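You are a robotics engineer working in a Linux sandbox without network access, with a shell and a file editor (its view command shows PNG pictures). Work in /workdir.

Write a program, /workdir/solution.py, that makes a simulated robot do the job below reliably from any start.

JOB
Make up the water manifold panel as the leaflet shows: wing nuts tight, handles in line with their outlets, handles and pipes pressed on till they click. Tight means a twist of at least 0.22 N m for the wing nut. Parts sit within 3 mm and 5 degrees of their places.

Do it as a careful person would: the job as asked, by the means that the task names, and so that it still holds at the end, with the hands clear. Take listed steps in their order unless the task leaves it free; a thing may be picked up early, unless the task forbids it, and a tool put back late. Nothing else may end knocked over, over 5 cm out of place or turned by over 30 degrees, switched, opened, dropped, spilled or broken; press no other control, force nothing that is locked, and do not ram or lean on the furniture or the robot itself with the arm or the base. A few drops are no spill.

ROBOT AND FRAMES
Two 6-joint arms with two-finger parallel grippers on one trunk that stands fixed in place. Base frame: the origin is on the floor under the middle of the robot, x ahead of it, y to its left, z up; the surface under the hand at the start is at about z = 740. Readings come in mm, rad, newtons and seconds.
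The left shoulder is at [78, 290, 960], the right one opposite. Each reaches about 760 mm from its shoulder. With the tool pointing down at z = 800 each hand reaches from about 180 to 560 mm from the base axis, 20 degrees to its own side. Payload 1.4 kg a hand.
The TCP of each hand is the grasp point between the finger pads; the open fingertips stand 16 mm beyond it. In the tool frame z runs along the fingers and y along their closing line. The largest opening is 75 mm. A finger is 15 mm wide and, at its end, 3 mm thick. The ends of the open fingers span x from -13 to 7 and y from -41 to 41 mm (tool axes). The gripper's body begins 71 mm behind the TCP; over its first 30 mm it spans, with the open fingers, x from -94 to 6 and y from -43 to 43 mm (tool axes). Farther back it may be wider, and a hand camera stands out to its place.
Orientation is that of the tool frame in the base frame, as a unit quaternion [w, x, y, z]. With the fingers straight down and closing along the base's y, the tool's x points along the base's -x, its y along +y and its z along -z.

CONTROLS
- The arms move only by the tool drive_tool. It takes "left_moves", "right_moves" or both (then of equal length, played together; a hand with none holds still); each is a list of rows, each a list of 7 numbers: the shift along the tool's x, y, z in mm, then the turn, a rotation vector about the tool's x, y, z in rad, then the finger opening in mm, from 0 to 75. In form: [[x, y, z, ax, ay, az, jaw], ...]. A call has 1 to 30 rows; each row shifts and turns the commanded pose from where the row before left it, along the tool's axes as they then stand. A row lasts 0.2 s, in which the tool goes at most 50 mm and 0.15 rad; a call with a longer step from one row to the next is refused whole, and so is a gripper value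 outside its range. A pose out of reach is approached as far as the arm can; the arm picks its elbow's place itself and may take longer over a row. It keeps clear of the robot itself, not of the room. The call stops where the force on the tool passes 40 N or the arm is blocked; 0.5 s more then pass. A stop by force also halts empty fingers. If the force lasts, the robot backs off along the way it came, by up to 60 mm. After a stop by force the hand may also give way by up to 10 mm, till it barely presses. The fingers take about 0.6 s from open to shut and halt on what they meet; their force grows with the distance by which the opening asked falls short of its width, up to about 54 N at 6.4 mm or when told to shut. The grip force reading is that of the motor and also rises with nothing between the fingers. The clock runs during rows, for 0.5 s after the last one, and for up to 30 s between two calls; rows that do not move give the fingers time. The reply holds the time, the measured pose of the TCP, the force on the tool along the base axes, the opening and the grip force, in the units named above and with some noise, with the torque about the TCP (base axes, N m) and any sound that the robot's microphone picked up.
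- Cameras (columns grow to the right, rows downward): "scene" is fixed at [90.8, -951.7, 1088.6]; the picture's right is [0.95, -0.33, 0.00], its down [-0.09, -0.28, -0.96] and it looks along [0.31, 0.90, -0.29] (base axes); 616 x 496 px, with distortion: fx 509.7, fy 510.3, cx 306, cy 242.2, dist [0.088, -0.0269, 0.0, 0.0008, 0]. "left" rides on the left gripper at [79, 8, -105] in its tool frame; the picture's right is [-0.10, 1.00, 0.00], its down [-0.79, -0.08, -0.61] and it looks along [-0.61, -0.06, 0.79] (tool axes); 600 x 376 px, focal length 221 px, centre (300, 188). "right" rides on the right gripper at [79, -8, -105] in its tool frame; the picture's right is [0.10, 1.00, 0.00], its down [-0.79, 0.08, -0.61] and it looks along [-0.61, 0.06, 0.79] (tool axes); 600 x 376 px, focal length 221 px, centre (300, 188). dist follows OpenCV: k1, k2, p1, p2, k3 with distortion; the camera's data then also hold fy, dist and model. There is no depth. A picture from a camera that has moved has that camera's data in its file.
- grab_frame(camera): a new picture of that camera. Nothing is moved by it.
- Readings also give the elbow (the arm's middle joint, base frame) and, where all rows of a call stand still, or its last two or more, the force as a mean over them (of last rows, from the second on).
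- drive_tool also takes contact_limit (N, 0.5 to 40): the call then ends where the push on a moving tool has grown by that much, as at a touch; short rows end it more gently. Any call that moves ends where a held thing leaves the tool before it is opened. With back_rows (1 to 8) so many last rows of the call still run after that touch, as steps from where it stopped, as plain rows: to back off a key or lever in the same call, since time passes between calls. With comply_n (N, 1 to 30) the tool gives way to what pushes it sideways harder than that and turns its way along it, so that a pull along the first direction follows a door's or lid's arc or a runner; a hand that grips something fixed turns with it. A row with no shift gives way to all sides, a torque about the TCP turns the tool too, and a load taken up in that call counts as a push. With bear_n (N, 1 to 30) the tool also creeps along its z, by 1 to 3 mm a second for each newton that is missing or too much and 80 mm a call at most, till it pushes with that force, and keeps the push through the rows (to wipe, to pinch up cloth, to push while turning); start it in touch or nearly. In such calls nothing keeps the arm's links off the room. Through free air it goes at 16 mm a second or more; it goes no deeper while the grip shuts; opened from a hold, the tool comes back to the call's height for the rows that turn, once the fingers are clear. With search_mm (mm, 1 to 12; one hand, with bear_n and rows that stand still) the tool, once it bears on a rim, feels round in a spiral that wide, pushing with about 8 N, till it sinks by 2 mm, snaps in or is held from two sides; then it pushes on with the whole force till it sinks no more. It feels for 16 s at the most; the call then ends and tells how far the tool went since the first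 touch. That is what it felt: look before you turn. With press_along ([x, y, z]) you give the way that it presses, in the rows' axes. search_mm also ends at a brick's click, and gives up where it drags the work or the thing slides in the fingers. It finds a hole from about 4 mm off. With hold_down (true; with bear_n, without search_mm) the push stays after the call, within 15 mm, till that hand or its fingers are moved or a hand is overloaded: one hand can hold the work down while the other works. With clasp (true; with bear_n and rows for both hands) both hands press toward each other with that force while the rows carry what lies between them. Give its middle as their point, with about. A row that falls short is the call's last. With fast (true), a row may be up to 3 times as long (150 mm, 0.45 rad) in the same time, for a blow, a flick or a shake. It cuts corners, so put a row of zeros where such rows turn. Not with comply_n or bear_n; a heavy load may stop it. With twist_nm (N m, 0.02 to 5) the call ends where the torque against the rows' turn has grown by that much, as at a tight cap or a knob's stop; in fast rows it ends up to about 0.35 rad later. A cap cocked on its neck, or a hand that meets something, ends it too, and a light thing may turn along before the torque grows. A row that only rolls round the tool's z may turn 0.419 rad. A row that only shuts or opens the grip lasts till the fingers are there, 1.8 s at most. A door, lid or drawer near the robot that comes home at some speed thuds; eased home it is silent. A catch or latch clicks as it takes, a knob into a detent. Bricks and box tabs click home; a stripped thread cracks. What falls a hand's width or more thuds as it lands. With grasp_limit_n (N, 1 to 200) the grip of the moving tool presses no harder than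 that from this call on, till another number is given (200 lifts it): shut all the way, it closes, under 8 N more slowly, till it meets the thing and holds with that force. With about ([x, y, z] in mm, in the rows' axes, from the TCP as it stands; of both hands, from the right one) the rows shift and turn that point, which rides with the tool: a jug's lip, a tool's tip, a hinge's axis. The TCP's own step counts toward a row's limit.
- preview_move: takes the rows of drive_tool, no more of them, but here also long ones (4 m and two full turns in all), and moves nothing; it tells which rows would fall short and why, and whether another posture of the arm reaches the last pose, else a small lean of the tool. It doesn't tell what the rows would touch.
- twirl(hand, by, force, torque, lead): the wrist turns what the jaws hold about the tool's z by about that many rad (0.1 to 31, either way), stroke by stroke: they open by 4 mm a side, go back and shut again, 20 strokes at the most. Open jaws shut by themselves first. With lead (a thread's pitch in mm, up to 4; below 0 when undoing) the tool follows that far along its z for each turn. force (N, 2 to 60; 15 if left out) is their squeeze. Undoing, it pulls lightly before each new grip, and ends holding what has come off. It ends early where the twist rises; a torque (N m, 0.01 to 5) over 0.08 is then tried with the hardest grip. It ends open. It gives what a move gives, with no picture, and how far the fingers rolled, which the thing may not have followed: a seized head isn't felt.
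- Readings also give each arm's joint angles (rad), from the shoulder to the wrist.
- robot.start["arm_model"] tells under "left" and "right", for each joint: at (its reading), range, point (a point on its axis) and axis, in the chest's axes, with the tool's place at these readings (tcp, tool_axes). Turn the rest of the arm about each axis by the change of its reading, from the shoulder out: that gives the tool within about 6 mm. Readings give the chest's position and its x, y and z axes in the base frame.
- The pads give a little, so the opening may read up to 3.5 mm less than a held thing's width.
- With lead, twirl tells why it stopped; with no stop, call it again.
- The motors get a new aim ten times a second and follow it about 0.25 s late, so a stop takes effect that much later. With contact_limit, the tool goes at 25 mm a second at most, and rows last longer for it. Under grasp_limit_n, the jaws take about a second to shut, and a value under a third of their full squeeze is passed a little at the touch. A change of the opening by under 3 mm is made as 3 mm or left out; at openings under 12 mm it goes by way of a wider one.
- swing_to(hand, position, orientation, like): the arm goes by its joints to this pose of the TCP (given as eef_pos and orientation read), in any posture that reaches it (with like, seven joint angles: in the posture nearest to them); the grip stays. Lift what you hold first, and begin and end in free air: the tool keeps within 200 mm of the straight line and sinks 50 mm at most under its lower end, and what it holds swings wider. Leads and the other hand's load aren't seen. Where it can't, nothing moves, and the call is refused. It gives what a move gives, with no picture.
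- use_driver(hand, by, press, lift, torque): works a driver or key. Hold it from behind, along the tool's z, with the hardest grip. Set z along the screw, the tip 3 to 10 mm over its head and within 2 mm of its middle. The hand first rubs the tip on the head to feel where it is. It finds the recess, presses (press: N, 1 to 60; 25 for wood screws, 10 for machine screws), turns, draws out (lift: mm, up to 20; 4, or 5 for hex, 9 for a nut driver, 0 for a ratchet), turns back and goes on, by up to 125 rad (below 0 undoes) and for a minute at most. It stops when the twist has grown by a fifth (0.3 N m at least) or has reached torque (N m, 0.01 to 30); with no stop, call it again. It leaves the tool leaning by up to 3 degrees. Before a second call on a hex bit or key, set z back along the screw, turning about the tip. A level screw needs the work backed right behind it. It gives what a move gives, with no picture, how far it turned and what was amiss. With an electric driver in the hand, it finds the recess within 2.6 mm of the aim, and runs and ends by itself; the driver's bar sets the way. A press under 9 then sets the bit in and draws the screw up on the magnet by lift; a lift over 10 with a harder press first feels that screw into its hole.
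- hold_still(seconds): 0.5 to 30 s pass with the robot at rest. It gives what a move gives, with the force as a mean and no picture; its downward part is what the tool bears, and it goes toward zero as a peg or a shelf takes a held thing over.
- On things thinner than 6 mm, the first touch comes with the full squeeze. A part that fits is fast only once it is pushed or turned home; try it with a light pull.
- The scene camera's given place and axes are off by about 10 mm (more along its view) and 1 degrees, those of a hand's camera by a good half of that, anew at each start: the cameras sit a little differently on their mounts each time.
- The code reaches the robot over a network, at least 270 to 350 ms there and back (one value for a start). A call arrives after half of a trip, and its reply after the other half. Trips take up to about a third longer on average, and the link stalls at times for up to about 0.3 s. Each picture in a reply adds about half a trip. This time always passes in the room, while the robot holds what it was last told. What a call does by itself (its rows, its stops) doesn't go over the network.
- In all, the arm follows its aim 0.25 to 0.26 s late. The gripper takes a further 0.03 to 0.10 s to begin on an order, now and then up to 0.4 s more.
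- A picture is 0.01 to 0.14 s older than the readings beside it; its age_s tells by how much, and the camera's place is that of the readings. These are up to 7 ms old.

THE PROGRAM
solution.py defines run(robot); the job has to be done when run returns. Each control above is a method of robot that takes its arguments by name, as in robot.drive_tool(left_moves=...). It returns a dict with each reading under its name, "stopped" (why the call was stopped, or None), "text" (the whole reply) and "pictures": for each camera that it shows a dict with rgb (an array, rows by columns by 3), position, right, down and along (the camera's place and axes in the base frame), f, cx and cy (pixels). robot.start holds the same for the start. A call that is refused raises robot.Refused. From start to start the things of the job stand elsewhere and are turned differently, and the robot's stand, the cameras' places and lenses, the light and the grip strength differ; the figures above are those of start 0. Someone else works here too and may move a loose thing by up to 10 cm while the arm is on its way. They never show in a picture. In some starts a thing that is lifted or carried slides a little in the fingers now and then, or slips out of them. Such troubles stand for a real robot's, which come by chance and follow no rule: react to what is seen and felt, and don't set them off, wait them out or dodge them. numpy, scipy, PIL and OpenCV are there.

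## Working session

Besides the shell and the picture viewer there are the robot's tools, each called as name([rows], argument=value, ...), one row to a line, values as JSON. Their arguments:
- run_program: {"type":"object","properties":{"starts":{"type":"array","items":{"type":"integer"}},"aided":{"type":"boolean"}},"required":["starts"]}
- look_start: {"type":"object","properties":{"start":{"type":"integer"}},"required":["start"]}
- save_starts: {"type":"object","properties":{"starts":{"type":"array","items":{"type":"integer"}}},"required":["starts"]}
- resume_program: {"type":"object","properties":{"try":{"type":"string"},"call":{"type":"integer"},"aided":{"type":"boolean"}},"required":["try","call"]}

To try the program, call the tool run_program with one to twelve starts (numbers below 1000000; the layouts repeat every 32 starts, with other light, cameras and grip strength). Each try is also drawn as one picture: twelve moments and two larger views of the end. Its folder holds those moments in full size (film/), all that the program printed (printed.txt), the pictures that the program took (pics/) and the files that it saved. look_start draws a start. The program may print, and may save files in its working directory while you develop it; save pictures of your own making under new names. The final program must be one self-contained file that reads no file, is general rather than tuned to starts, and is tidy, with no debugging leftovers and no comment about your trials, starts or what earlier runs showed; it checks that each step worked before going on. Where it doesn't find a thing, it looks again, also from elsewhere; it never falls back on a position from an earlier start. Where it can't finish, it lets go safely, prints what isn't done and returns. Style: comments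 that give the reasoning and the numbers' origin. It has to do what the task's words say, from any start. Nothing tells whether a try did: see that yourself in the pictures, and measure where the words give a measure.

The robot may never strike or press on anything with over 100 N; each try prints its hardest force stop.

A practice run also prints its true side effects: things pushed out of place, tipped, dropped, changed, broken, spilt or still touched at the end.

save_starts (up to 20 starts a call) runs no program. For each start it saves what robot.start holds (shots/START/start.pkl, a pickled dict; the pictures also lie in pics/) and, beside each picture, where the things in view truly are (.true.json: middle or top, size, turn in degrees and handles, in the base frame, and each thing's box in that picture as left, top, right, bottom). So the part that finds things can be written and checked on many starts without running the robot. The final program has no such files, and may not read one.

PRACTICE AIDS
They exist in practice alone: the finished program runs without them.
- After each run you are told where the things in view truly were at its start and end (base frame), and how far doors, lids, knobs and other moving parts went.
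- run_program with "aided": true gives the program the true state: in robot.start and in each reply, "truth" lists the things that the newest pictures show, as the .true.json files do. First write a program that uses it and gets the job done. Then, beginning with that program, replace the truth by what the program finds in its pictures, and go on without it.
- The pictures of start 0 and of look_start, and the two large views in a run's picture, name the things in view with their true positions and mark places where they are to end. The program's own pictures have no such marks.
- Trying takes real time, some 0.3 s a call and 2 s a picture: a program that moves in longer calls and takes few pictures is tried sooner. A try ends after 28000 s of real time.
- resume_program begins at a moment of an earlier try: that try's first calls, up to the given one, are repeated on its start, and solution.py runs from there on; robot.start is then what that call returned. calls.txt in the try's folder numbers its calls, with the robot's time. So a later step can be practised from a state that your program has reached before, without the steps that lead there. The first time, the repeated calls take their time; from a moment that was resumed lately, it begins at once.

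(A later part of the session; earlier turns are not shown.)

```bash
cd /workdir && wc -l src/*.py exp/*.py tools/* && ls runs
```

```text
  147 src/arm.py
   48 src/find.py
    8 src/head.py
  100 src/kin.py
   92 src/plan.py
   95 src/shapes.py
  100 src/solid.py
   83 src/space.py
  125 src/work.py
  406 src/world.py
   48 exp/collect.py
   36 exp/common.py
   83 exp/debug.py
   34 exp/e1.py
   12 exp/e2.py
   11 tools/crops.py
   32 tools/lg.py
    9 tools/ls_truth.py
    6 tools/mk.sh
   53 tools/off.py
   24 tools/ortho.py
   64 tools/refine.py
   57 tools/sfm.py
   86 tools/shapefit.py
   32 tools/shapes0.py
   13 tools/tab.py
 1804 total
003_start0
004_start0
004_start16
005_start0
005_start10
005_start13
005_start26
005_start27
005_start7
006_start0
007_start0
008_start0
009_start0
```

```bash
cd /workdir && cat src/head.py src/kin.py src/solid.py src/shapes.py
```

```text
import cv2
import numpy as np
from numpy.linalg import inv
from scipy.linalg import block_diag
from scipy.ndimage import gaussian_filter1d, maximum_filter1d
from scipy.spatial.transform import Rotation as Rot

DICE = np.random.default_rng(1)   # for the searches that go by random trials


def unit(v):
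    v = np.asarray(v, float)
    return v / np.linalg.norm(v, axis=-1, keepdims=True)


def rot(v):
    return Rot.from_rotvec(np.asarray(v, float)).as_matrix()


def rotvec(R):
    return Rot.from_matrix(R).as_rotvec()


def pose(R=None, p=(0, 0, 0)):
    T = np.eye(4)
    if R is not None:
        T[:3, :3] = R
    T[:3, 3] = p
    return T


def read_pose(r, hand):
    w, x, y, z = r[hand + '_orientation']
    return pose(Rot.from_quat([x, y, z, w]).as_matrix(), r[hand + '_eef_pos'])


DOWN = np.diag([-1., 1, -1])
UP = np.array([0., 0, 1])


def spin(axis, angle):
    """Rotation matrices about one unit axis (Rodrigues), for any shape of angles."""
    K = np.cross(np.eye(3), axis)
    a = np.asarray(angle, float)[..., None, None]
    return np.eye(3) + np.sin(a) * K + (1 - np.cos(a)) * (K @ K)


class Chain:
    """One arm's nominal kinematics, from robot.start['arm_model']."""
    REAL = [0, 1, 3, 4, 5, 6]   # the model's third joint has no range

    def __init__(self, start, hand):
        m = start['arm_model'][hand]
        chest = np.array(start['chest position'], float)
        self.at = np.array(m['at'])[self.REAL]
        self.lo, self.hi = np.array(m['range'])[self.REAL].T
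        self.point = np.array(m['point'])[self.REAL] + chest
        self.axis = unit(np.array(m['axis'])[self.REAL])
        self.home = pose(Rot.from_matrix(np.array(m['tool_axes']).T).as_matrix(), m['tcp'] + chest)
        P, A = self.point, self.axis
        wrist = P[5] + A[5] * ((P[4] - P[5]) @ A[5])
        self.wrist = (inv(self.home) @ np.append(wrist, 1))[:3]
        self.links = np.linalg.norm([P[2] - P[1], P[3] - P[2], wrist - P[3]], axis=1)
        self.shoulder = np.linalg.norm((P[1] - P[0])[:2]), P[1, 2]
        radial = np.cross(A[1], UP)
        self.sense = np.sign([A[0, 2], 1, 1, 1, A[4] @ radial, A[5] @ self.home[:3, 2]])
        self.zero = self.at - self.sense * self._angles(self.home)[0]

    def frames(self, q):
        """The motion of each link from the model's posture, for joint angles (..., 6)."""
        q = np.asarray(q, float)
        T, out = np.eye(4), []
        for j in range(6):
            S = np.zeros(q.shape[:-1] + (4, 4))
            S[..., :3, :3] = R = spin(self.axis[j], q[..., j] - self.at[j])
            S[..., :3, 3] = self.point[j] - R @ self.point[j]
            S[..., 3, 3] = 1
            T = T @ S
            out.append(T)
        return out

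    def fk(self, q):
        return self.frames(q)[-1] @ self.home

    def _angles(self, T):
        R, p = T[..., :3, :3], T[..., :3, 3]
        w = p + R @ self.wrist - self.point[0] * [1, 1, 0]
        az = np.arctan2(w[..., 1], w[..., 0])
        out = np.stack([np.cos(az), np.sin(az), 0 * az], -1)
        side = np.cross(UP, out)
        sx, sy, sz = np.moveaxis(np.einsum('...i,...ij->...j', side, R), -1, 0)
        pitch = np.pi - np.arctan2((R[..., 2] * out).sum(-1), -R[..., 2, 2])
        a, b, c = self.links
        r = np.hypot(w[..., 0], w[..., 1]) - self.shoulder[0] - c * np.sin(pitch)
        h = w[..., 2] - self.shoulder[1] - c * np.cos(pitch)
        span = np.hypot(r, h)
        bend = np.arccos(np.clip((span ** 2 - a * a - b * b) / (2 * a * b), -1, 1))
        lift = np.arctan2(r, h) - np.arctan2(b * np.sin(bend), a + b * np.cos(bend))
        q = [az, lift, bend, pitch - lift - bend, np.arcsin(np.clip(sz, -1, 1)), np.arctan2(sx, sy)]
        return np.stack(q, -1), a + b - span

    def ik(self, T):
        """Joint angles for tool poses (..., 4, 4), and the room left to the nearest limit in rad.

        The stretched elbow counts as a limit, at 100 mm of spare reach to the radian."""
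        q, spare = self._angles(T)
        q = self.zero + self.sense * q
        return q, np.minimum(np.minimum(q - self.lo, self.hi - q).min(-1), spare / 100)


# ---------------------------------------------------------------- solids

NONE, RED, BLUE, WOOD, MAT, GREY, STEEL, BRASS, BLACK, HOLE, HAND = range(11)


def carry(T, points):
    return points @ np.swapaxes(T[..., :3, :3], -1, -2) + T[..., None, :3, 3]


class Solid:
    """A convex solid between two rings of corners."""
    SPACING = 1.5   # mm between edge samples: about two pixels at the fingertips

    def __init__(self, stuff, lower, upper):
        self.stuff = stuff
        a, b = np.array(lower, float), np.array(upper, float)
        self.corners = np.vstack([a, b])
        n = len(a)
        a2, b2 = np.roll(a, -1, 0), np.roll(b, -1, 0)
        normals = unit(np.vstack([np.cross(b2 - a, b - a2), np.cross(a, a2).sum(0), np.cross(b, b2).sum(0)]))
        on_face = np.vstack([a, a[0], b[0]])
        self.normals = normals * np.sign(((on_face - self.corners.mean(0)) * normals).sum(1))[:, None]
        self.offsets = (self.normals * on_face).sum(1)
        edges = []
        for i in range(n):
            for p, q, other in ((a[i], a2[i], n), (b[i], b2[i], n + 1), (a[i], b[i], (i - 1) % n)):
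                length = np.linalg.norm(q - p)
                count = int(np.ceil(min(length / self.SPACING, 8 + length / 6) - 0.37)) or 1
                for t in (np.arange(count) + 0.5) / count:
                    edges.append([p + t * (q - p), (q - p) / count, self.normals[i], self.normals[other]])
        self.edges = np.array(edges)


def prism(stuff, axis, outline, low, high, taper=1.0):
    """An outline in the plane of the two other axes, drawn out along one axis."""
    outline = np.array(outline, float)
    top = outline.mean(0) + (outline - outline.mean(0)) * taper
    return Solid(stuff, np.insert(outline, axis, low, 1), np.insert(top, axis, high, 1))


def box(stuff, x0, x1, y0, y1, z0, z1):
    return prism(stuff, 2, [(x0, y0), (x1, y0), (x1, y1), (x0, y1)], z0, z1)


def rod(stuff, axis, middle, radius, low, high, taper=1.0, sides=20, phase=0.0):
    a = (np.arange(sides) + phase) * 2 * np.pi / sides
    return prism(stuff, axis, middle + radius * np.c_[np.cos(a), np.sin(a)], low, high, taper)


class Shape:
    """Solids that move together."""

    def __init__(self, solids):
        self.solids = solids
        self.stuff = np.array([s.stuff for s in solids])
        most = max(len(s.offsets) for s in solids)
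        self.normals = np.array([np.resize(s.normals, (most, 3)) for s in solids])
        self.offsets = np.array([np.resize(s.offsets, most) for s in solids])
        self.bounds = np.array([[s.corners.min(0), s.corners.max(0)] for s in solids])
        self.corners = np.vstack([s.corners for s in solids])
        self.middle = (self.corners.min(0) + self.corners.max(0)) / 2
        self.radius = np.linalg.norm(self.corners - self.middle, axis=1).max()
        self.edges = np.vstack([s.edges for s in solids])
        spaced = np.vstack([self.corners, self.edges[:, 0]])
        self.points = spaced[np.unique(np.rint(spaced / (3 + self.radius / 12)), axis=0, return_index=True)[1]]
        self.sharp = (self.edges[:, 2] * self.edges[:, 3]).sum(1) < 0.8

    def depth(self, p, margin):
        """How deep each point lies in the shape, or less than 0 outside it; exact within the margin."""
        flat = p.reshape(-1, 3)
        depth = np.full(len(flat), -float(margin))
        close = np.nonzero(np.linalg.norm(flat - self.middle, axis=1) < self.radius + margin)[0]
        for solid, (low, high) in zip(self.solids, self.bounds):
            near = close[((flat[close] > low - margin) & (flat[close] < high + margin)).all(1)]
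            depth[near] = np.maximum(depth[near], (solid.offsets - flat[near] @ solid.normals.T).min(1))
        return depth.reshape(p.shape[:-1])

    def outline(self, eye):
        """The edge samples that can show from the eye: silhouettes and sharp creases."""
        facing = np.einsum('nij,nj->ni', self.edges[:, 2:], eye - self.edges[:, 0]) > 0
        return np.nonzero((facing[:, 0] != facing[:, 1]) | (facing[:, 0] & self.sharp))[0]

    def cast(self, eye, rays):
        """Distance, stuff and normal where each unit ray first meets the shape."""
        depth, stuff, normal = np.full(len(rays), np.inf), np.zeros(len(rays), int), np.zeros_like(rays)
        to = self.middle - eye
        near = np.nonzero(to @ to - (rays @ to) ** 2 < self.radius ** 2)[0]
        slab = (self.bounds - eye).astype('f4').transpose(1, 2, 0)[..., None] / (rays[near].T[:, None] + 1e-9).astype('f4')
        k, r = np.nonzero(np.minimum(*slab).max(0) <= np.maximum(*slab).min(0))
        r = near[r]
        slope = np.einsum('nij,nj->ni', self.normals[k], rays[r]) + 1e-12
        t = (self.offsets - self.normals @ eye)[k] / slope
        entry = np.where(slope < 0, t, 0)
        face, entry = entry.argmax(1), entry.max(1)
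        hit = np.nonzero((entry > 0) & (entry <= np.where(slope > 0, t, np.inf).min(1)))[0]
        hit = hit[np.argsort(-entry[hit])]   # the nearest is written last
        depth[r[hit]], stuff[r[hit]], normal[r[hit]] = entry[hit], self.stuff[k[hit]], self.normals[k[hit], face[hit]]
        return depth, stuff, normal


# ---------------------------------------------------------------- the parts
# All sizes are the parts' own, in mm, measured in close pictures of them.

BENCH_Z = 740            # the surface under the hands, from the job's sheet
MAT_Z = BENCH_Z + 14     # the tray's mat
BOARD_Z = MAT_Z + 18     # the top of the panel's board
SEAT_X, SEAT_Z = 30, 25  # a seated manifold's axis, from the middle of the board's top
STUD_Y, STUD_TOP, BAR_Z = 92, 66, 40
BRANCHES = (-50, 0, 50)  # along the manifold
STEM_X, STEM_FOOT, STEM_TOP = 37, 14.4, 25.7   # from the manifold's axis
SOCKET_X, SOCKET_TOP = 78, 32
PIPE_LENGTH = 90
RACK = [(x, 346) for x in (5, 65, 125)]   # the pipes' blocks, from the tray's middle, on either side


def panel_shape():
    """x points to the hot strip, y to the lettering; the origin is the middle of the board's top."""
    parts = [box(WOOD, -130, 130, -135, 135, -18, 0),
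             box(RED, 95.4, 121, -75, 75, 0, 5.7), box(BLUE, -121, -95.4, -75, 75, 0, 5.7)]
    for s in (1, -1):
        ys = s * 84.2, s * 100.1
        parts += [box(GREY, -56, 56, *ys, 0, 10), box(GREY, -12, 12, s * 101, s * 107, 0, 47.5),
                  prism(GREY, 1, [(-14.2, 10), (14.2, 10), (14.2, 25), (12.5, 29), (-12.5, 29), (-14.2, 25)], *ys),
                  rod(STEEL, 2, (0, s * STUD_Y), 2.9, 29, STUD_TOP, sides=12)]
        parts += [prism(GREY, 1, [(k * 46, 10), (k * 56, 10), (k * 56, 28.8), (k * 48, 28.8), (k * 46, 25)], *ys)
                  for k in (1, -1)]
    return Shape(parts)


def manifold_shape(colour):
    """In the panel's axes when seated; the origin is the middle of the body's axis."""
    side = 1 if colour == RED else -1
    parts = [rod(colour, 1, (0, 0), 15.2, -103.7, 103.7),
             rod(colour, 1, (0, 0), 18.9, 77, 82.4), rod(colour, 1, (0, 0), 18.9, -82.4, -77),
             rod(BRASS, 1, (0, 0), 13.3, 103.7, 122, sides=6, phase=0.5),
             rod(BRASS, 1, (0, 0), 12.6, -109.5, -103.7, sides=6, phase=0.5)]
    for y in BRANCHES:
        stem, socket = (side * STEM_X, y), (side * SOCKET_X, y)
        parts += [rod(colour, 0, (y, 0), 10.15, 0, socket[0]),
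                  rod(colour, 2, socket, 12.1, -18.6, 11), rod(BRASS, 2, socket, 12.1, 11, SOCKET_TOP),
                  rod(HOLE, 2, socket, 8.8, SOCKET_TOP - 1, SOCKET_TOP + 0.05),
                  rod(BRASS, 2, stem, 9.2, 8, STEM_FOOT), rod(STEEL, 2, stem, 3.6, STEM_FOOT, STEM_TOP, sides=12)]
    return Shape(parts)


def handle_shape(colour):
    """The blades lie along x; the origin is the mouth of the hub's hole."""
    half = [(18.6, 3.9), (19.8, 5.1), (19.8, 14.9), (18.6, 16.1)]
    return Shape([rod(colour, 2, (0, 0), 8, 0, 17.2), prism(colour, 1, half + [(-x, z) for x, z in half[::-1]], -4.5, 4.5),
                  rod(HOLE, 2, (0, 0), 4.3, -0.05, 1, sides=12)])


def nut_shape():
    """The wings lie along x; the origin is the middle of the hub's underside."""
    wing = np.array([(6.6, 2.4), (12.2, 4.2), (18.9, 12.2), (18, 20.1), (12, 20), (6, 10.8)])
    return Shape([rod(STEEL, 2, (0, 0), 6.9, 0, 11.3, taper=0.9)] + [prism(STEEL, 1, wing * [k, 1], -0.8, 0.8) for k in (1, -1)])


def bar_shape():
    return Shape([box(BLACK, -52, 52, -8, 8, 0, 11.8), rod(HOLE, 2, (0, 0), 4, -0.05, 11.85, sides=12)])


def pipe_shape(colour):
    return Shape([rod(colour, 2, (0, 0), 8, 0, PIPE_LENGTH), rod(HOLE, 2, (0, 0), 6, PIPE_LENGTH - 1, PIPE_LENGTH + 0.05)])


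def tray_shape():
    """The mat with its two end rims and the blocks that hold the pipes."""
    parts = [box(MAT, -163, 163, -393.5, 393.5, -1.1, 0), box(WOOD, -163.2, 163.2, -400.8, 400.8, -14, -1.1)]
    for s in (1, -1):
        parts.append(box(WOOD, -163.2, 163.2, s * 393.2, s * 400.8, -1.1, 13.1))
        parts += [box(WOOD, x - 18, x + 18, s * y - 18, s * y + 18, 0, 20) for x, y in RACK]
    return Shape(parts)


# A finger's sections: z, then its x from and to and its y from and to, y counted from the pad.
FINGER = np.array([[15.3, -3.6, 5.5, 0.4, 1.5], [13, -6.6, 6, 0.2, 1.8], [10, -9.7, 6.3, 0.1, 2.3], [0, -18, 5.8, 0.2, 4.1],
                   [-12, -28.6, 5.6, 0.6, 6.7], [-26, -40.7, 5.5, 1.5, 12.3], [-40, -55.5, 5.2, 1.7, 18.5]])


def fingers_shape(opening):
    parts = []
    for side in (1, -1):
        rings = [[(x, side * (y + opening / 2), z) for x, y in ((x0, y0), (x1, y0), (x1, y1), (x0, y1))]
                 for z, x0, x1, y0, y1 in FINGER]
        parts += [Solid(HAND, a, b) for a, b in zip(rings, rings[1:])]
    return Shape(parts)


def palm_shape():
    """The fingers' roots, the gripper's body and the wrist, a little generous: it only hides things."""
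    return Shape([prism(HAND, 1, [(7, -38), (-56, -38), (-96, -58), (-96, -72), (7, -72)], -66, 66),
                  box(HAND, -96, 8, -45, 45, -104, -72), box(HAND, -135, -10, -36, 36, -220, -104)])
```

```bash
cd /workdir && cat src/world.py
```

```text
# ---------------------------------------------------------------- where things are

def adjoint(T):
    """Turns a small motion (turn, shift) in T's own axes into one about the base's origin."""
    A = np.zeros((6, 6))
    A[:3, :3] = A[3:, 3:] = T[:3, :3]
    A[3:, :3] = np.cross(np.eye(3), T[:3, 3]) @ T[:3, :3]
    return A


def nudge(step):
    return pose(rot(step[:3]), step[3:])


def spread(up, yaw, tilt, level, height):
    """The covariance of a pose, from its deviations about and along an axis and across it."""
    along = np.outer(up, up)
    across = np.eye(3) - along
    return block_diag(yaw ** 2 * along + tilt ** 2 * across, height ** 2 * along + level ** 2 * across)


def scatter(cov, count):
    scale = np.sqrt(np.diag(cov).clip(1e-18))
    size, axes = np.linalg.eigh(cov / np.outer(scale, scale))
    return DICE.normal(size=(count, len(cov))) * np.sqrt(size.clip(0)) @ axes.T * scale


class Thing:
    """A rigid body whose pose is kept relative to its carrier: the room, another thing or a hand."""

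    def __init__(self, world, name, shape, size=6):
        self.world, self.name, self.shape = world, name, shape
        self.local, self.carrier = None, None
        self.slot = world.allot(self, size)

    @property
    def T(self):
        return self.local if self.carrier is None else self.carrier.T @ self.local

    def shift(self, step):
        if len(step) and self.local is not None:
            self.local = self.local @ nudge(step)

    def jacobian(self):
        J = np.zeros((6, len(self.world.P))) if self.carrier is None else self.carrier.jacobian()
        if self.slot.stop > self.slot.start:
            J[:, self.slot] = adjoint(self.T)
        return J

    def put(self, T, cov, carrier=None):
        """Starts the estimate afresh at this pose in the base frame."""
        self.carrier, self.local = carrier, T if carrier is None else inv(carrier.T) @ T
        P = self.world.P
        P[self.slot] = P[:, self.slot] = 0
        P[self.slot, self.slot] = cov

    def loosen(self, cov):
        self.world.P[self.slot, self.slot] += cov


class Limb:
    """An arm as it truly stands: the readings, corrected by what its pictures have shown.

    The errors are the base's pose, each joint's zero and give under weight, a passing
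    error in each joint that fades as the arm moves on, and the camera's seat."""
    BASE, ZERO, GIVE, PLAY, MOUNT = (slice(i, i + 6) for i in range(0, 30, 6))
    USUAL = np.r_[0, -0.015, 0, 0, 0, 0, np.zeros(6), 0, 0.001, 0.001, 0.008, 0.015, 0.005, np.zeros(12)]
    SIGMA = np.r_[[0.015] * 3, [6] * 3, [0.03] * 6, 0, 0.001, 0.002, 0.008, 0.01, 0.01,
                  0.0015, 0.0015, 0.0015, 0.003, 0.003, 0.003, [0.008] * 3, [5.5] * 3]
    MASSES = 1.5, 1.0, 0.5, 0.4, 0.7   # kg, upper arm to gripper, as is usual for such an arm

    def __init__(self, world, start, hand):
        self.world, self.hand = world, hand
        self.chain = Chain(start, hand)
        self.mount = inv(self.chain.home) @ camera_pose(start['pictures'][hand])
        self.slot = world.allot(self, 30)
        self.error = self.USUAL.copy()
        world.P[self.slot, self.slot] = np.diag(self.SIGMA ** 2)
        self.q = self.q_seen = self.chain.at.copy()
        self.load, self._T, self.balance = 0.0, None, np.ones(3, "f4")
        self.opening = np.inf
        self.fingers, self.palm = Thing(world, 'fingers', None, 0), Thing(world, 'palm', palm_shape(), 0)
        for part in self.fingers, self.palm:
            part.carrier, part.local = self, np.eye(4)
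        self.set(self.q, start[hand + '_opening'])

    def set(self, q, opening=None):
        self.q, self._T = np.array(q), None
        if opening is not None and abs(opening - self.opening) > 0.05:
            self.opening, self.fingers.shape = opening, fingers_shape(max(opening, 0))

    def shift(self, step):
        self.error, self._T = self.error + step, None

    def _joints(self, q):
        F = np.array(self.chain.frames(q))
        points = np.einsum('jab,jb->ja', F[:, :3, :3], self.chain.point) + F[:, :3, 3]
        return points, np.einsum('jab,jb->ja', F[:, :3, :3], self.chain.axis), F[-1] @ self.chain.home

    def _torques(self, q):
        """What gravity puts on each joint, in N m."""
        p, axes, T = self._joints(q)
        centres = np.array([(p[1] + p[2]) / 2, (p[2] + p[3]) / 2, p[4], p[5], carry(T, np.array([[-40, 0, -95]]))[0], T[:3, 3]])
        weight = np.array([*self.MASSES, self.load])[:, None] * -9.81e-3 * UP
        return np.array([np.cross(centres[max(j - 1, 0):] - p[j], weight[max(j - 1, 0):]).sum(0) @ axes[j] for j in range(6)])

    def _bend(self, q):
        return self.error[self.ZERO] + self.error[self.PLAY] + self.error[self.GIVE] * self._torques(q)

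    def _base(self):
        foot = pose(None, self.chain.point[0])
        return foot @ nudge(self.error[self.BASE]) @ inv(foot)

    def true(self, q):
        return self._base() @ self.chain.fk(q + self._bend(q))

    def reading(self, T):
        """The joint readings at which the tool truly has this pose."""
        true = self.chain.ik(inv(self._base()) @ T)[0]
        return true - self._bend(true - self._bend(true))

    def room(self, T):
        """How far from the joints' limits these true poses are, in rad."""
        true, _ = self.chain.ik(inv(self._base()) @ T)
        q = true - self._bend(self.q)
        limits = np.minimum(q - self.chain.lo, self.chain.hi - q).min(-1)
        return np.minimum(limits, q[..., 2] - self.chain.zero[2] - 0.2)   # 0.2 rad short of a straight elbow

    @property
    def T(self):
        if self._T is None:
            self._T = self.true(self.q)
        return self._T

    @property
    def lens(self):
        return self.mount @ nudge(self.error[self.MOUNT])

    @property
    def camera(self):
        return self.T @ self.lens

    def jacobian(self, camera=False):
        p, axes, _ = self._joints(self.q + self._bend(self.q))
        joints = adjoint(self._base()) @ np.hstack([axes, np.cross(p, axes)]).T
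        J = np.zeros((6, len(self.world.P)))
        J[:, self.slot] = np.hstack([adjoint(self._base() @ pose(None, self.chain.point[0])), joints,
                                     joints * self._torques(self.q), joints, adjoint(self.camera) * camera])
        return J

    def age(self):
        """Lets the passing error fade by the way that the arm has gone since the last picture."""
        keep = 0.95 * np.exp(-np.linalg.norm(self.q - self.q_seen) / 0.5)
        self.q_seen = self.q.copy()
        play = slice(self.slot.start + self.PLAY.start, self.slot.start + self.PLAY.stop)
        P = self.world.P
        P[play] *= keep
        P[:, play] *= keep
        P[play, play] += (1 - keep ** 2) * np.diag(self.SIGMA[self.PLAY] ** 2)
        self.error[self.PLAY] *= keep
        self._T = None


def camera_pose(picture):
    axes = np.array([picture['right'], picture['down'], picture['along']]).T
    return pose(Rot.from_matrix(axes).as_matrix(), picture['position'])


# The tint of each stuff (red against green, yellow against blue) and how far it strays.
TINTS = {RED: (0.35, 0.23, 0.13, 0.13), BLUE: (-0.09, -0.28, 0.06, 0.11), WOOD: (0.08, 0.17, 0.04, 0.055),
         MAT: (-0.01, 0.035, 0.03, 0.05), GREY: (0.02, 0.045, 0.035, 0.05), STEEL: (0.03, 0.05, 0.06, 0.09),
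         BRASS: (0.12, 0.32, 0.09, 0.12), BLACK: (0.015, 0.04, 0.04, 0.055), HAND: (0.01, 0.01, 0.09, 0.12)}


def tint(rgb):
    r, g, b = np.moveaxis(np.asarray(rgb, 'f4'), -1, 0)
    total = r + g + b + 12   # the 12 calms the grain in the darkest pixels
    return np.stack([(r - g) / total, (r + g - 2 * b) / total / 3 ** 0.5], -1)


class View:
    """One picture of a hand's camera."""

    def __init__(self, limb, picture):
        self.limb, self.rgb = limb, np.ascontiguousarray(picture['rgb'][..., :3])
        self.f = picture['f']
        self.centre = np.array([picture['cx'], picture['cy']]) - 0.5   # pixel centres lie on whole numbers
        self.size = np.array(self.rgb.shape[1::-1])
        self.q = limb.chain.ik(camera_pose(picture) @ inv(limb.mount))[0]
        self.opening, self.camera = limb.opening, None
        self.floats = self.rgb.astype('f4')

    def project(self, p):
        return p[..., :2] / np.maximum(p[..., 2:], 1) * self.f + self.centre

    def rays(self, uv):
        return unit(np.concatenate([(uv - self.centre) / self.f, np.ones(uv.shape[:-1] + (1,))], -1))

    def inside(self, uv, margin=2):
        return ((uv >= margin) & (uv <= self.size - 1 - margin)).all(-1)


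def cast(things, eye, rays):
    """Distance, stuff, normal and index of the thing that each ray meets first."""
    depth, stuff = np.full(len(rays), np.inf), np.zeros(len(rays), int)
    normal, which = np.zeros_like(rays), np.full(len(rays), -1)
    for k, thing in enumerate(things):
        T = thing.T
        d, s, n = thing.shape.cast((eye - T[:3, 3]) @ T[:3, :3], rays @ T[:3, :3])
        first = d < depth
        depth[first], stuff[first], normal[first], which[first] = d[first], s[first], n[first] @ T[:3, :3].T, k
    return depth, stuff, normal, which


class Edges:
    """The things' edges as a camera should see them, and the edges near them in its picture."""

    def __init__(self, view, things, hiding, reach):
        C = view.limb.camera
        found = []
        for k, thing in enumerate(things):
            M = inv(C) @ thing.T
            e = thing.shape.edges[thing.shape.outline(inv(M)[:3, 3])]
            p = carry(M, e[:, 0])
            uv = view.project(p)
            run = view.project(p + e[:, 1] @ M[:3, :3].T) - uv
            found.append(np.c_[np.full(len(p), k), p, uv, run][(p[:, 2] > 25) & view.inside(uv, 3)])
        a = np.vstack(found)
        length = np.linalg.norm(a[:, 6:], axis=1) + 1e-9
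        n = a[:, [7, 6]] * [1, -1] / length[:, None]
        uv = a[:, 4:6]
        rays = view.rays(np.vstack([uv, uv - 0.9 * n, uv + 0.9 * n])) @ C[:3, :3].T
        depth, stuff, normal, which = cast(things + hiding, C[:3, 3], rays)
        stuff, normal, which = stuff.reshape(3, -1), normal.reshape(3, -1, 3), which.reshape(3, -1)
        border = stuff[1] != stuff[2]
        crease = ~border & ((normal[1] * normal[2]).sum(1) < 0.5) & (stuff[1] != HAND)
        keep = (depth[:len(a)] > np.linalg.norm(a[:, 1:4], axis=1) - 0.5) & (border | crease)
        keep &= (which[1:] == a[:, 0]).any(0) & (which[1:] < len(things)).all(0)
        self.which, self.uv, self.n = a[keep, 0].astype(int), uv[keep], n[keep]
        self.stuff, self.border = stuff[1:, keep], border[keep]
        # Neighbours closer than 2.5 pixels tell the same; creases are often rounded and count less.
        self.weight = np.minimum(length[keep] / 2.5, 1) * np.where(self.border, 1, 0.2)
        p = a[keep, 1:4]
        pull = np.c_[self.n, -(self.n * p[:, :2]).sum(1) / p[:, 2]] * view.f / p[:, 2:] @ C[:3, :3].T
        self.points = carry(C, p)
        self.J = np.c_[np.cross(self.points, pull), pull]   # pixels across the edge for a motion about the origin
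        if len(p):
            self._search(view, reach)

    def _search(self, view, reach):
        t = np.arange(-np.ceil(reach) - 3, np.ceil(reach) + 3.1, 0.5)
        at = (self.uv[:, None] + self.n[:, None] * t[:, None]).astype('f4')
        line = cv2.remap(view.floats, at, None, cv2.INTER_CUBIC, borderMode=cv2.BORDER_REPLICATE).clip(0)
        slope = np.linalg.norm(gaussian_filter1d(line, 1.3, 1, order=1), axis=2) * 2
        smooth = gaussian_filter1d(line, 1.3, 1)
        tints = tint(smooth * view.limb.balance)
        left, mid, right = slope[:, 4:-6], slope[:, 5:-5], slope[:, 6:-4]
        self.offset = t[5:-5] + (0.25 * (left - right) / np.minimum(left + right - 2 * mid, -1e-3)).clip(-0.3, 0.3)
        # An edge counts by its contrast, and by how well the colours 2 pixels to either side suit the model.
        faint = 2.5 + 0.025 * smooth[:, 5:-5].sum(2)
        self.score = ((mid >= left) & (mid > right)) * mid ** 2 / (mid ** 2 + faint ** 2)
        table = np.array([TINTS.get(s, (0, 0, 9, 9)) for s in range(HAND + 1)], 'f4')
        sides, usual = (tints[:, 1:-9], tints[:, 9:-1]), table[self.stuff][:, :, None]
        wanted = (usual[1] - usual[0])[..., :2] * (usual[..., 2:] < 1).all(0)
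        size = (wanted ** 2).sum(2) + 1e-9
        for seen, own, toward in zip(sides, usual, (wanted, -wanted)):
            off = seen - own[..., :2]
            off -= toward * ((off * toward).sum(2) / size).clip(0, 0.35)[..., None]   # colour bleeds over an edge
            self.score *= (0.08 + np.exp(-0.5 * ((off / own[..., 2:]) ** 2).sum(2))).clip(0, 0.5) / 0.5
        darker = (self.stuff[0] == HAND) * 1. - (self.stuff[1] == HAND)   # the fingers are darker than most things
        self.score *= np.where(darker[:, None] * (smooth[:, 9:-1] - smooth[:, 1:-9]).sum(2) < 0, 0.3, 1)
        share = ((sides[1] - sides[0]) * wanted).sum(2) / size
        self.score *= np.where(size > 0.01, (share * 3.5).clip(0.03, 1), 1)

    def pick(self, expected, width):
        """Each sample's best edge within about this width of where it is expected, and its score."""
        vote = self.score * np.exp(-0.5 * ((self.offset - expected[:, None]) / width[:, None]) ** 2)
        best = np.arange(len(vote)), vote.argmax(1)
        return self.offset[best], self.score[best]

    def trial(self, rows, mean, cov, doubt):
        """The motion that puts most samples on edges, by ever narrower random trials, and that share."""
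        J, middle = self.J[rows], self.score.shape[1] // 2
        x, width = mean + scatter(cov, int(min(500 * doubt, 5000))), min(0.6 * doubt, 3.5)
        while True:
            table = gaussian_filter1d(maximum_filter1d(self.score[rows], 2 * int(width * 1.3) + 1, 1), width, 1)
            table[:, [0, -1]] = 0
            at = np.rint(2 * x @ J.T + middle).astype(int).clip(0, 2 * middle)
            share = table[np.arange(len(J)), at] @ self.weight[rows] / self.weight[rows].sum()
            x = x[np.argsort(-share)[:50]]
            if width < 0.9:
                return x[0], share.max()
            near = np.linalg.solve(np.eye(6) + cov @ J.T @ J * 6 / len(J) / width ** 2, cov)
            x, width = np.vstack([x, np.repeat(x, 30, 0) + scatter(near, 1500)]), width * 0.75


class World:
    """One Kalman filter over the errors of both arms and the poses of all things."""

    def __init__(self):
        self.P, self.members = np.zeros((0, 0)), []

    def allot(self, member, size):
        self.members.append(member)
        self.P = np.pad(self.P, (0, size))
        return slice(len(self.P) - size, len(self.P))

    def things(self):
        return [m for m in self.members if isinstance(m, Thing) and m.local is not None]

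    def shift(self, step):
        for member in self.members:
            member.shift(step[member.slot])

    def _solve(self, H, b):
        used = np.nonzero(H.any(0))[0]
        gain = self.P[:, used] @ np.linalg.inv(np.eye(len(used)) + H[np.ix_(used, used)] @ self.P[np.ix_(used, used)])
        return gain @ b[used], gain @ H[np.ix_(used, used)] @ self.P[used]

    def measure(self, J, miss, sigma):
        """A plain update: rows J of the state miss what was measured by so much."""
        step, gained = self._solve(J.T @ J / sigma ** 2, J.T @ miss / sigma ** 2)
        self.shift(step)
        self.P -= (gained + gained.T) / 2

    def _guess(self, edges, groups):
        """A first estimate for the fit: the things are tried in turn, the largest first."""
        P, estimate = self.P.copy(), np.zeros(len(self.P))
        for thing, rows, A in sorted(groups, key=lambda group: -edges.weight[group[1]].sum()):
            rows = np.nonzero(rows & edges.border)[0]
            rows = rows[::len(rows) // 150 + 1]
            mean, cov, J = A @ estimate, A @ P @ A.T, edges.J[rows]
            doubt = np.sqrt(((J @ cov) * J).sum() / max(len(rows), 1))
            if doubt > 0.8 and len(rows) > 12:
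                motion, share = edges.trial(rows, mean, cov, doubt)
                if share > 0.3:
                    H = 12 * J.T @ J / len(rows)
                    gain = P @ A.T @ np.linalg.solve(H @ cov + np.eye(6), H)
                    estimate, P = estimate + gain @ (motion - mean), P - gain @ A @ P
        return estimate

    def fit(self, view, things, rounds=2, reach=18):
        """Fits the things' edges to a picture; returns each one's matched share and edge length."""
        limb = view.limb
        hiding = [t for t in self.things() if t not in things]
        total, gained, width, report = np.zeros(len(self.P)), 0 * self.P, 3.5, {}
        for turn in range(rounds):
            edges = Edges(view, things, hiding, 3 if turn else reach)
            if not len(edges.uv):
                break
            lens = limb.jacobian(camera=True)
            groups = [(things[k], edges.which == k, things[k].jacobian() - lens) for k in np.unique(edges.which)]
            estimate = total if turn else self._guess(edges, groups)
            doubt, expected = np.zeros((2, len(edges.uv)))
            for thing, rows, A in groups:
                doubt[rows] = ((edges.J[rows] @ (A @ self.P @ A.T)) * edges.J[rows]).sum(1)
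                expected[rows] = edges.J[rows] @ (A @ (estimate - total))
            doubt = 1 + 2 * np.sqrt(doubt.clip(0))
            for _ in range(4):
                near = np.minimum(doubt, width)
                offset, score = edges.pick(expected, near)
                weight = edges.weight * score / (1 + (2 * (offset - expected) / near) ** 2) ** 2 / 0.5 ** 2
                weight *= edges.border | (near < 2)
                H, b = np.zeros_like(self.P), np.zeros(len(self.P))
                for thing, rows, A in groups:
                    JW = edges.J[rows].T * weight[rows]
                    info = JW @ edges.J[rows]
                    soft = np.linalg.inv(np.eye(6) + info @ self._shared(edges.points[rows], view))
                    H += A.T @ soft @ info @ A
                    b += A.T @ soft @ JW @ offset[rows]
                estimate, gained = self._solve(H, b + H @ total)
                for thing, rows, A in groups:
                    expected[rows] = edges.J[rows] @ (A @ (estimate - total))
                width = max(width * 0.85, 1.2)
            self.shift(estimate - total)
            total = estimate
            offset, score = edges.pick(expected, np.ones(len(expected)))
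            good = np.minimum(score * 2, 1) * (abs(offset - expected) < 1)
            report = {thing: (np.average(good[rows], weights=edges.weight[rows]), edges.weight[rows].sum() * 2.5)
                      for thing, rows, A in groups}
        self.P -= (gained + gained.T) / 2
        view.camera = limb.camera
        return report

    def even_out(self, view):
        """Sets the camera's white balance so that the mat has its usual tint."""
        uv = np.mgrid[10:view.size[0]:12, 5:view.size[1]:12].reshape(2, -1).T
        C = view.limb.camera
        mat = uv[cast(self.things(), C[:3, 3], view.rays(uv) @ C[:3, :3].T)[1] == MAT]
        if len(mat) > 40:
            rgb = view.floats[mat[:, 1], mat[:, 0]] + 4
            gains = np.array([0.34, 0.35, 0.31]) / np.median(rgb / rgb.sum(1, keepdims=True), 0)
            view.limb.balance += 0.4 * (gains.clip(0.85, 1.15) - view.limb.balance).astype('f4')

    @staticmethod
    def _shared(points, view):
        """The error that all edges of a thing share in one picture (blur, light, my models): 0.25 pixel."""
        middle = points.mean(0)
        sight = middle - view.limb.camera[:3, 3]
        mm = 0.25 * np.linalg.norm(sight) / view.f
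        size = points.std(0).sum() * 1.5 + 3
        A = adjoint(pose(None, middle))
        deep = max(mm * np.linalg.norm(sight) / size, mm)
        return A @ spread(unit(sight), 0.5 * mm / size, mm / size, mm, deep) @ A.T
```

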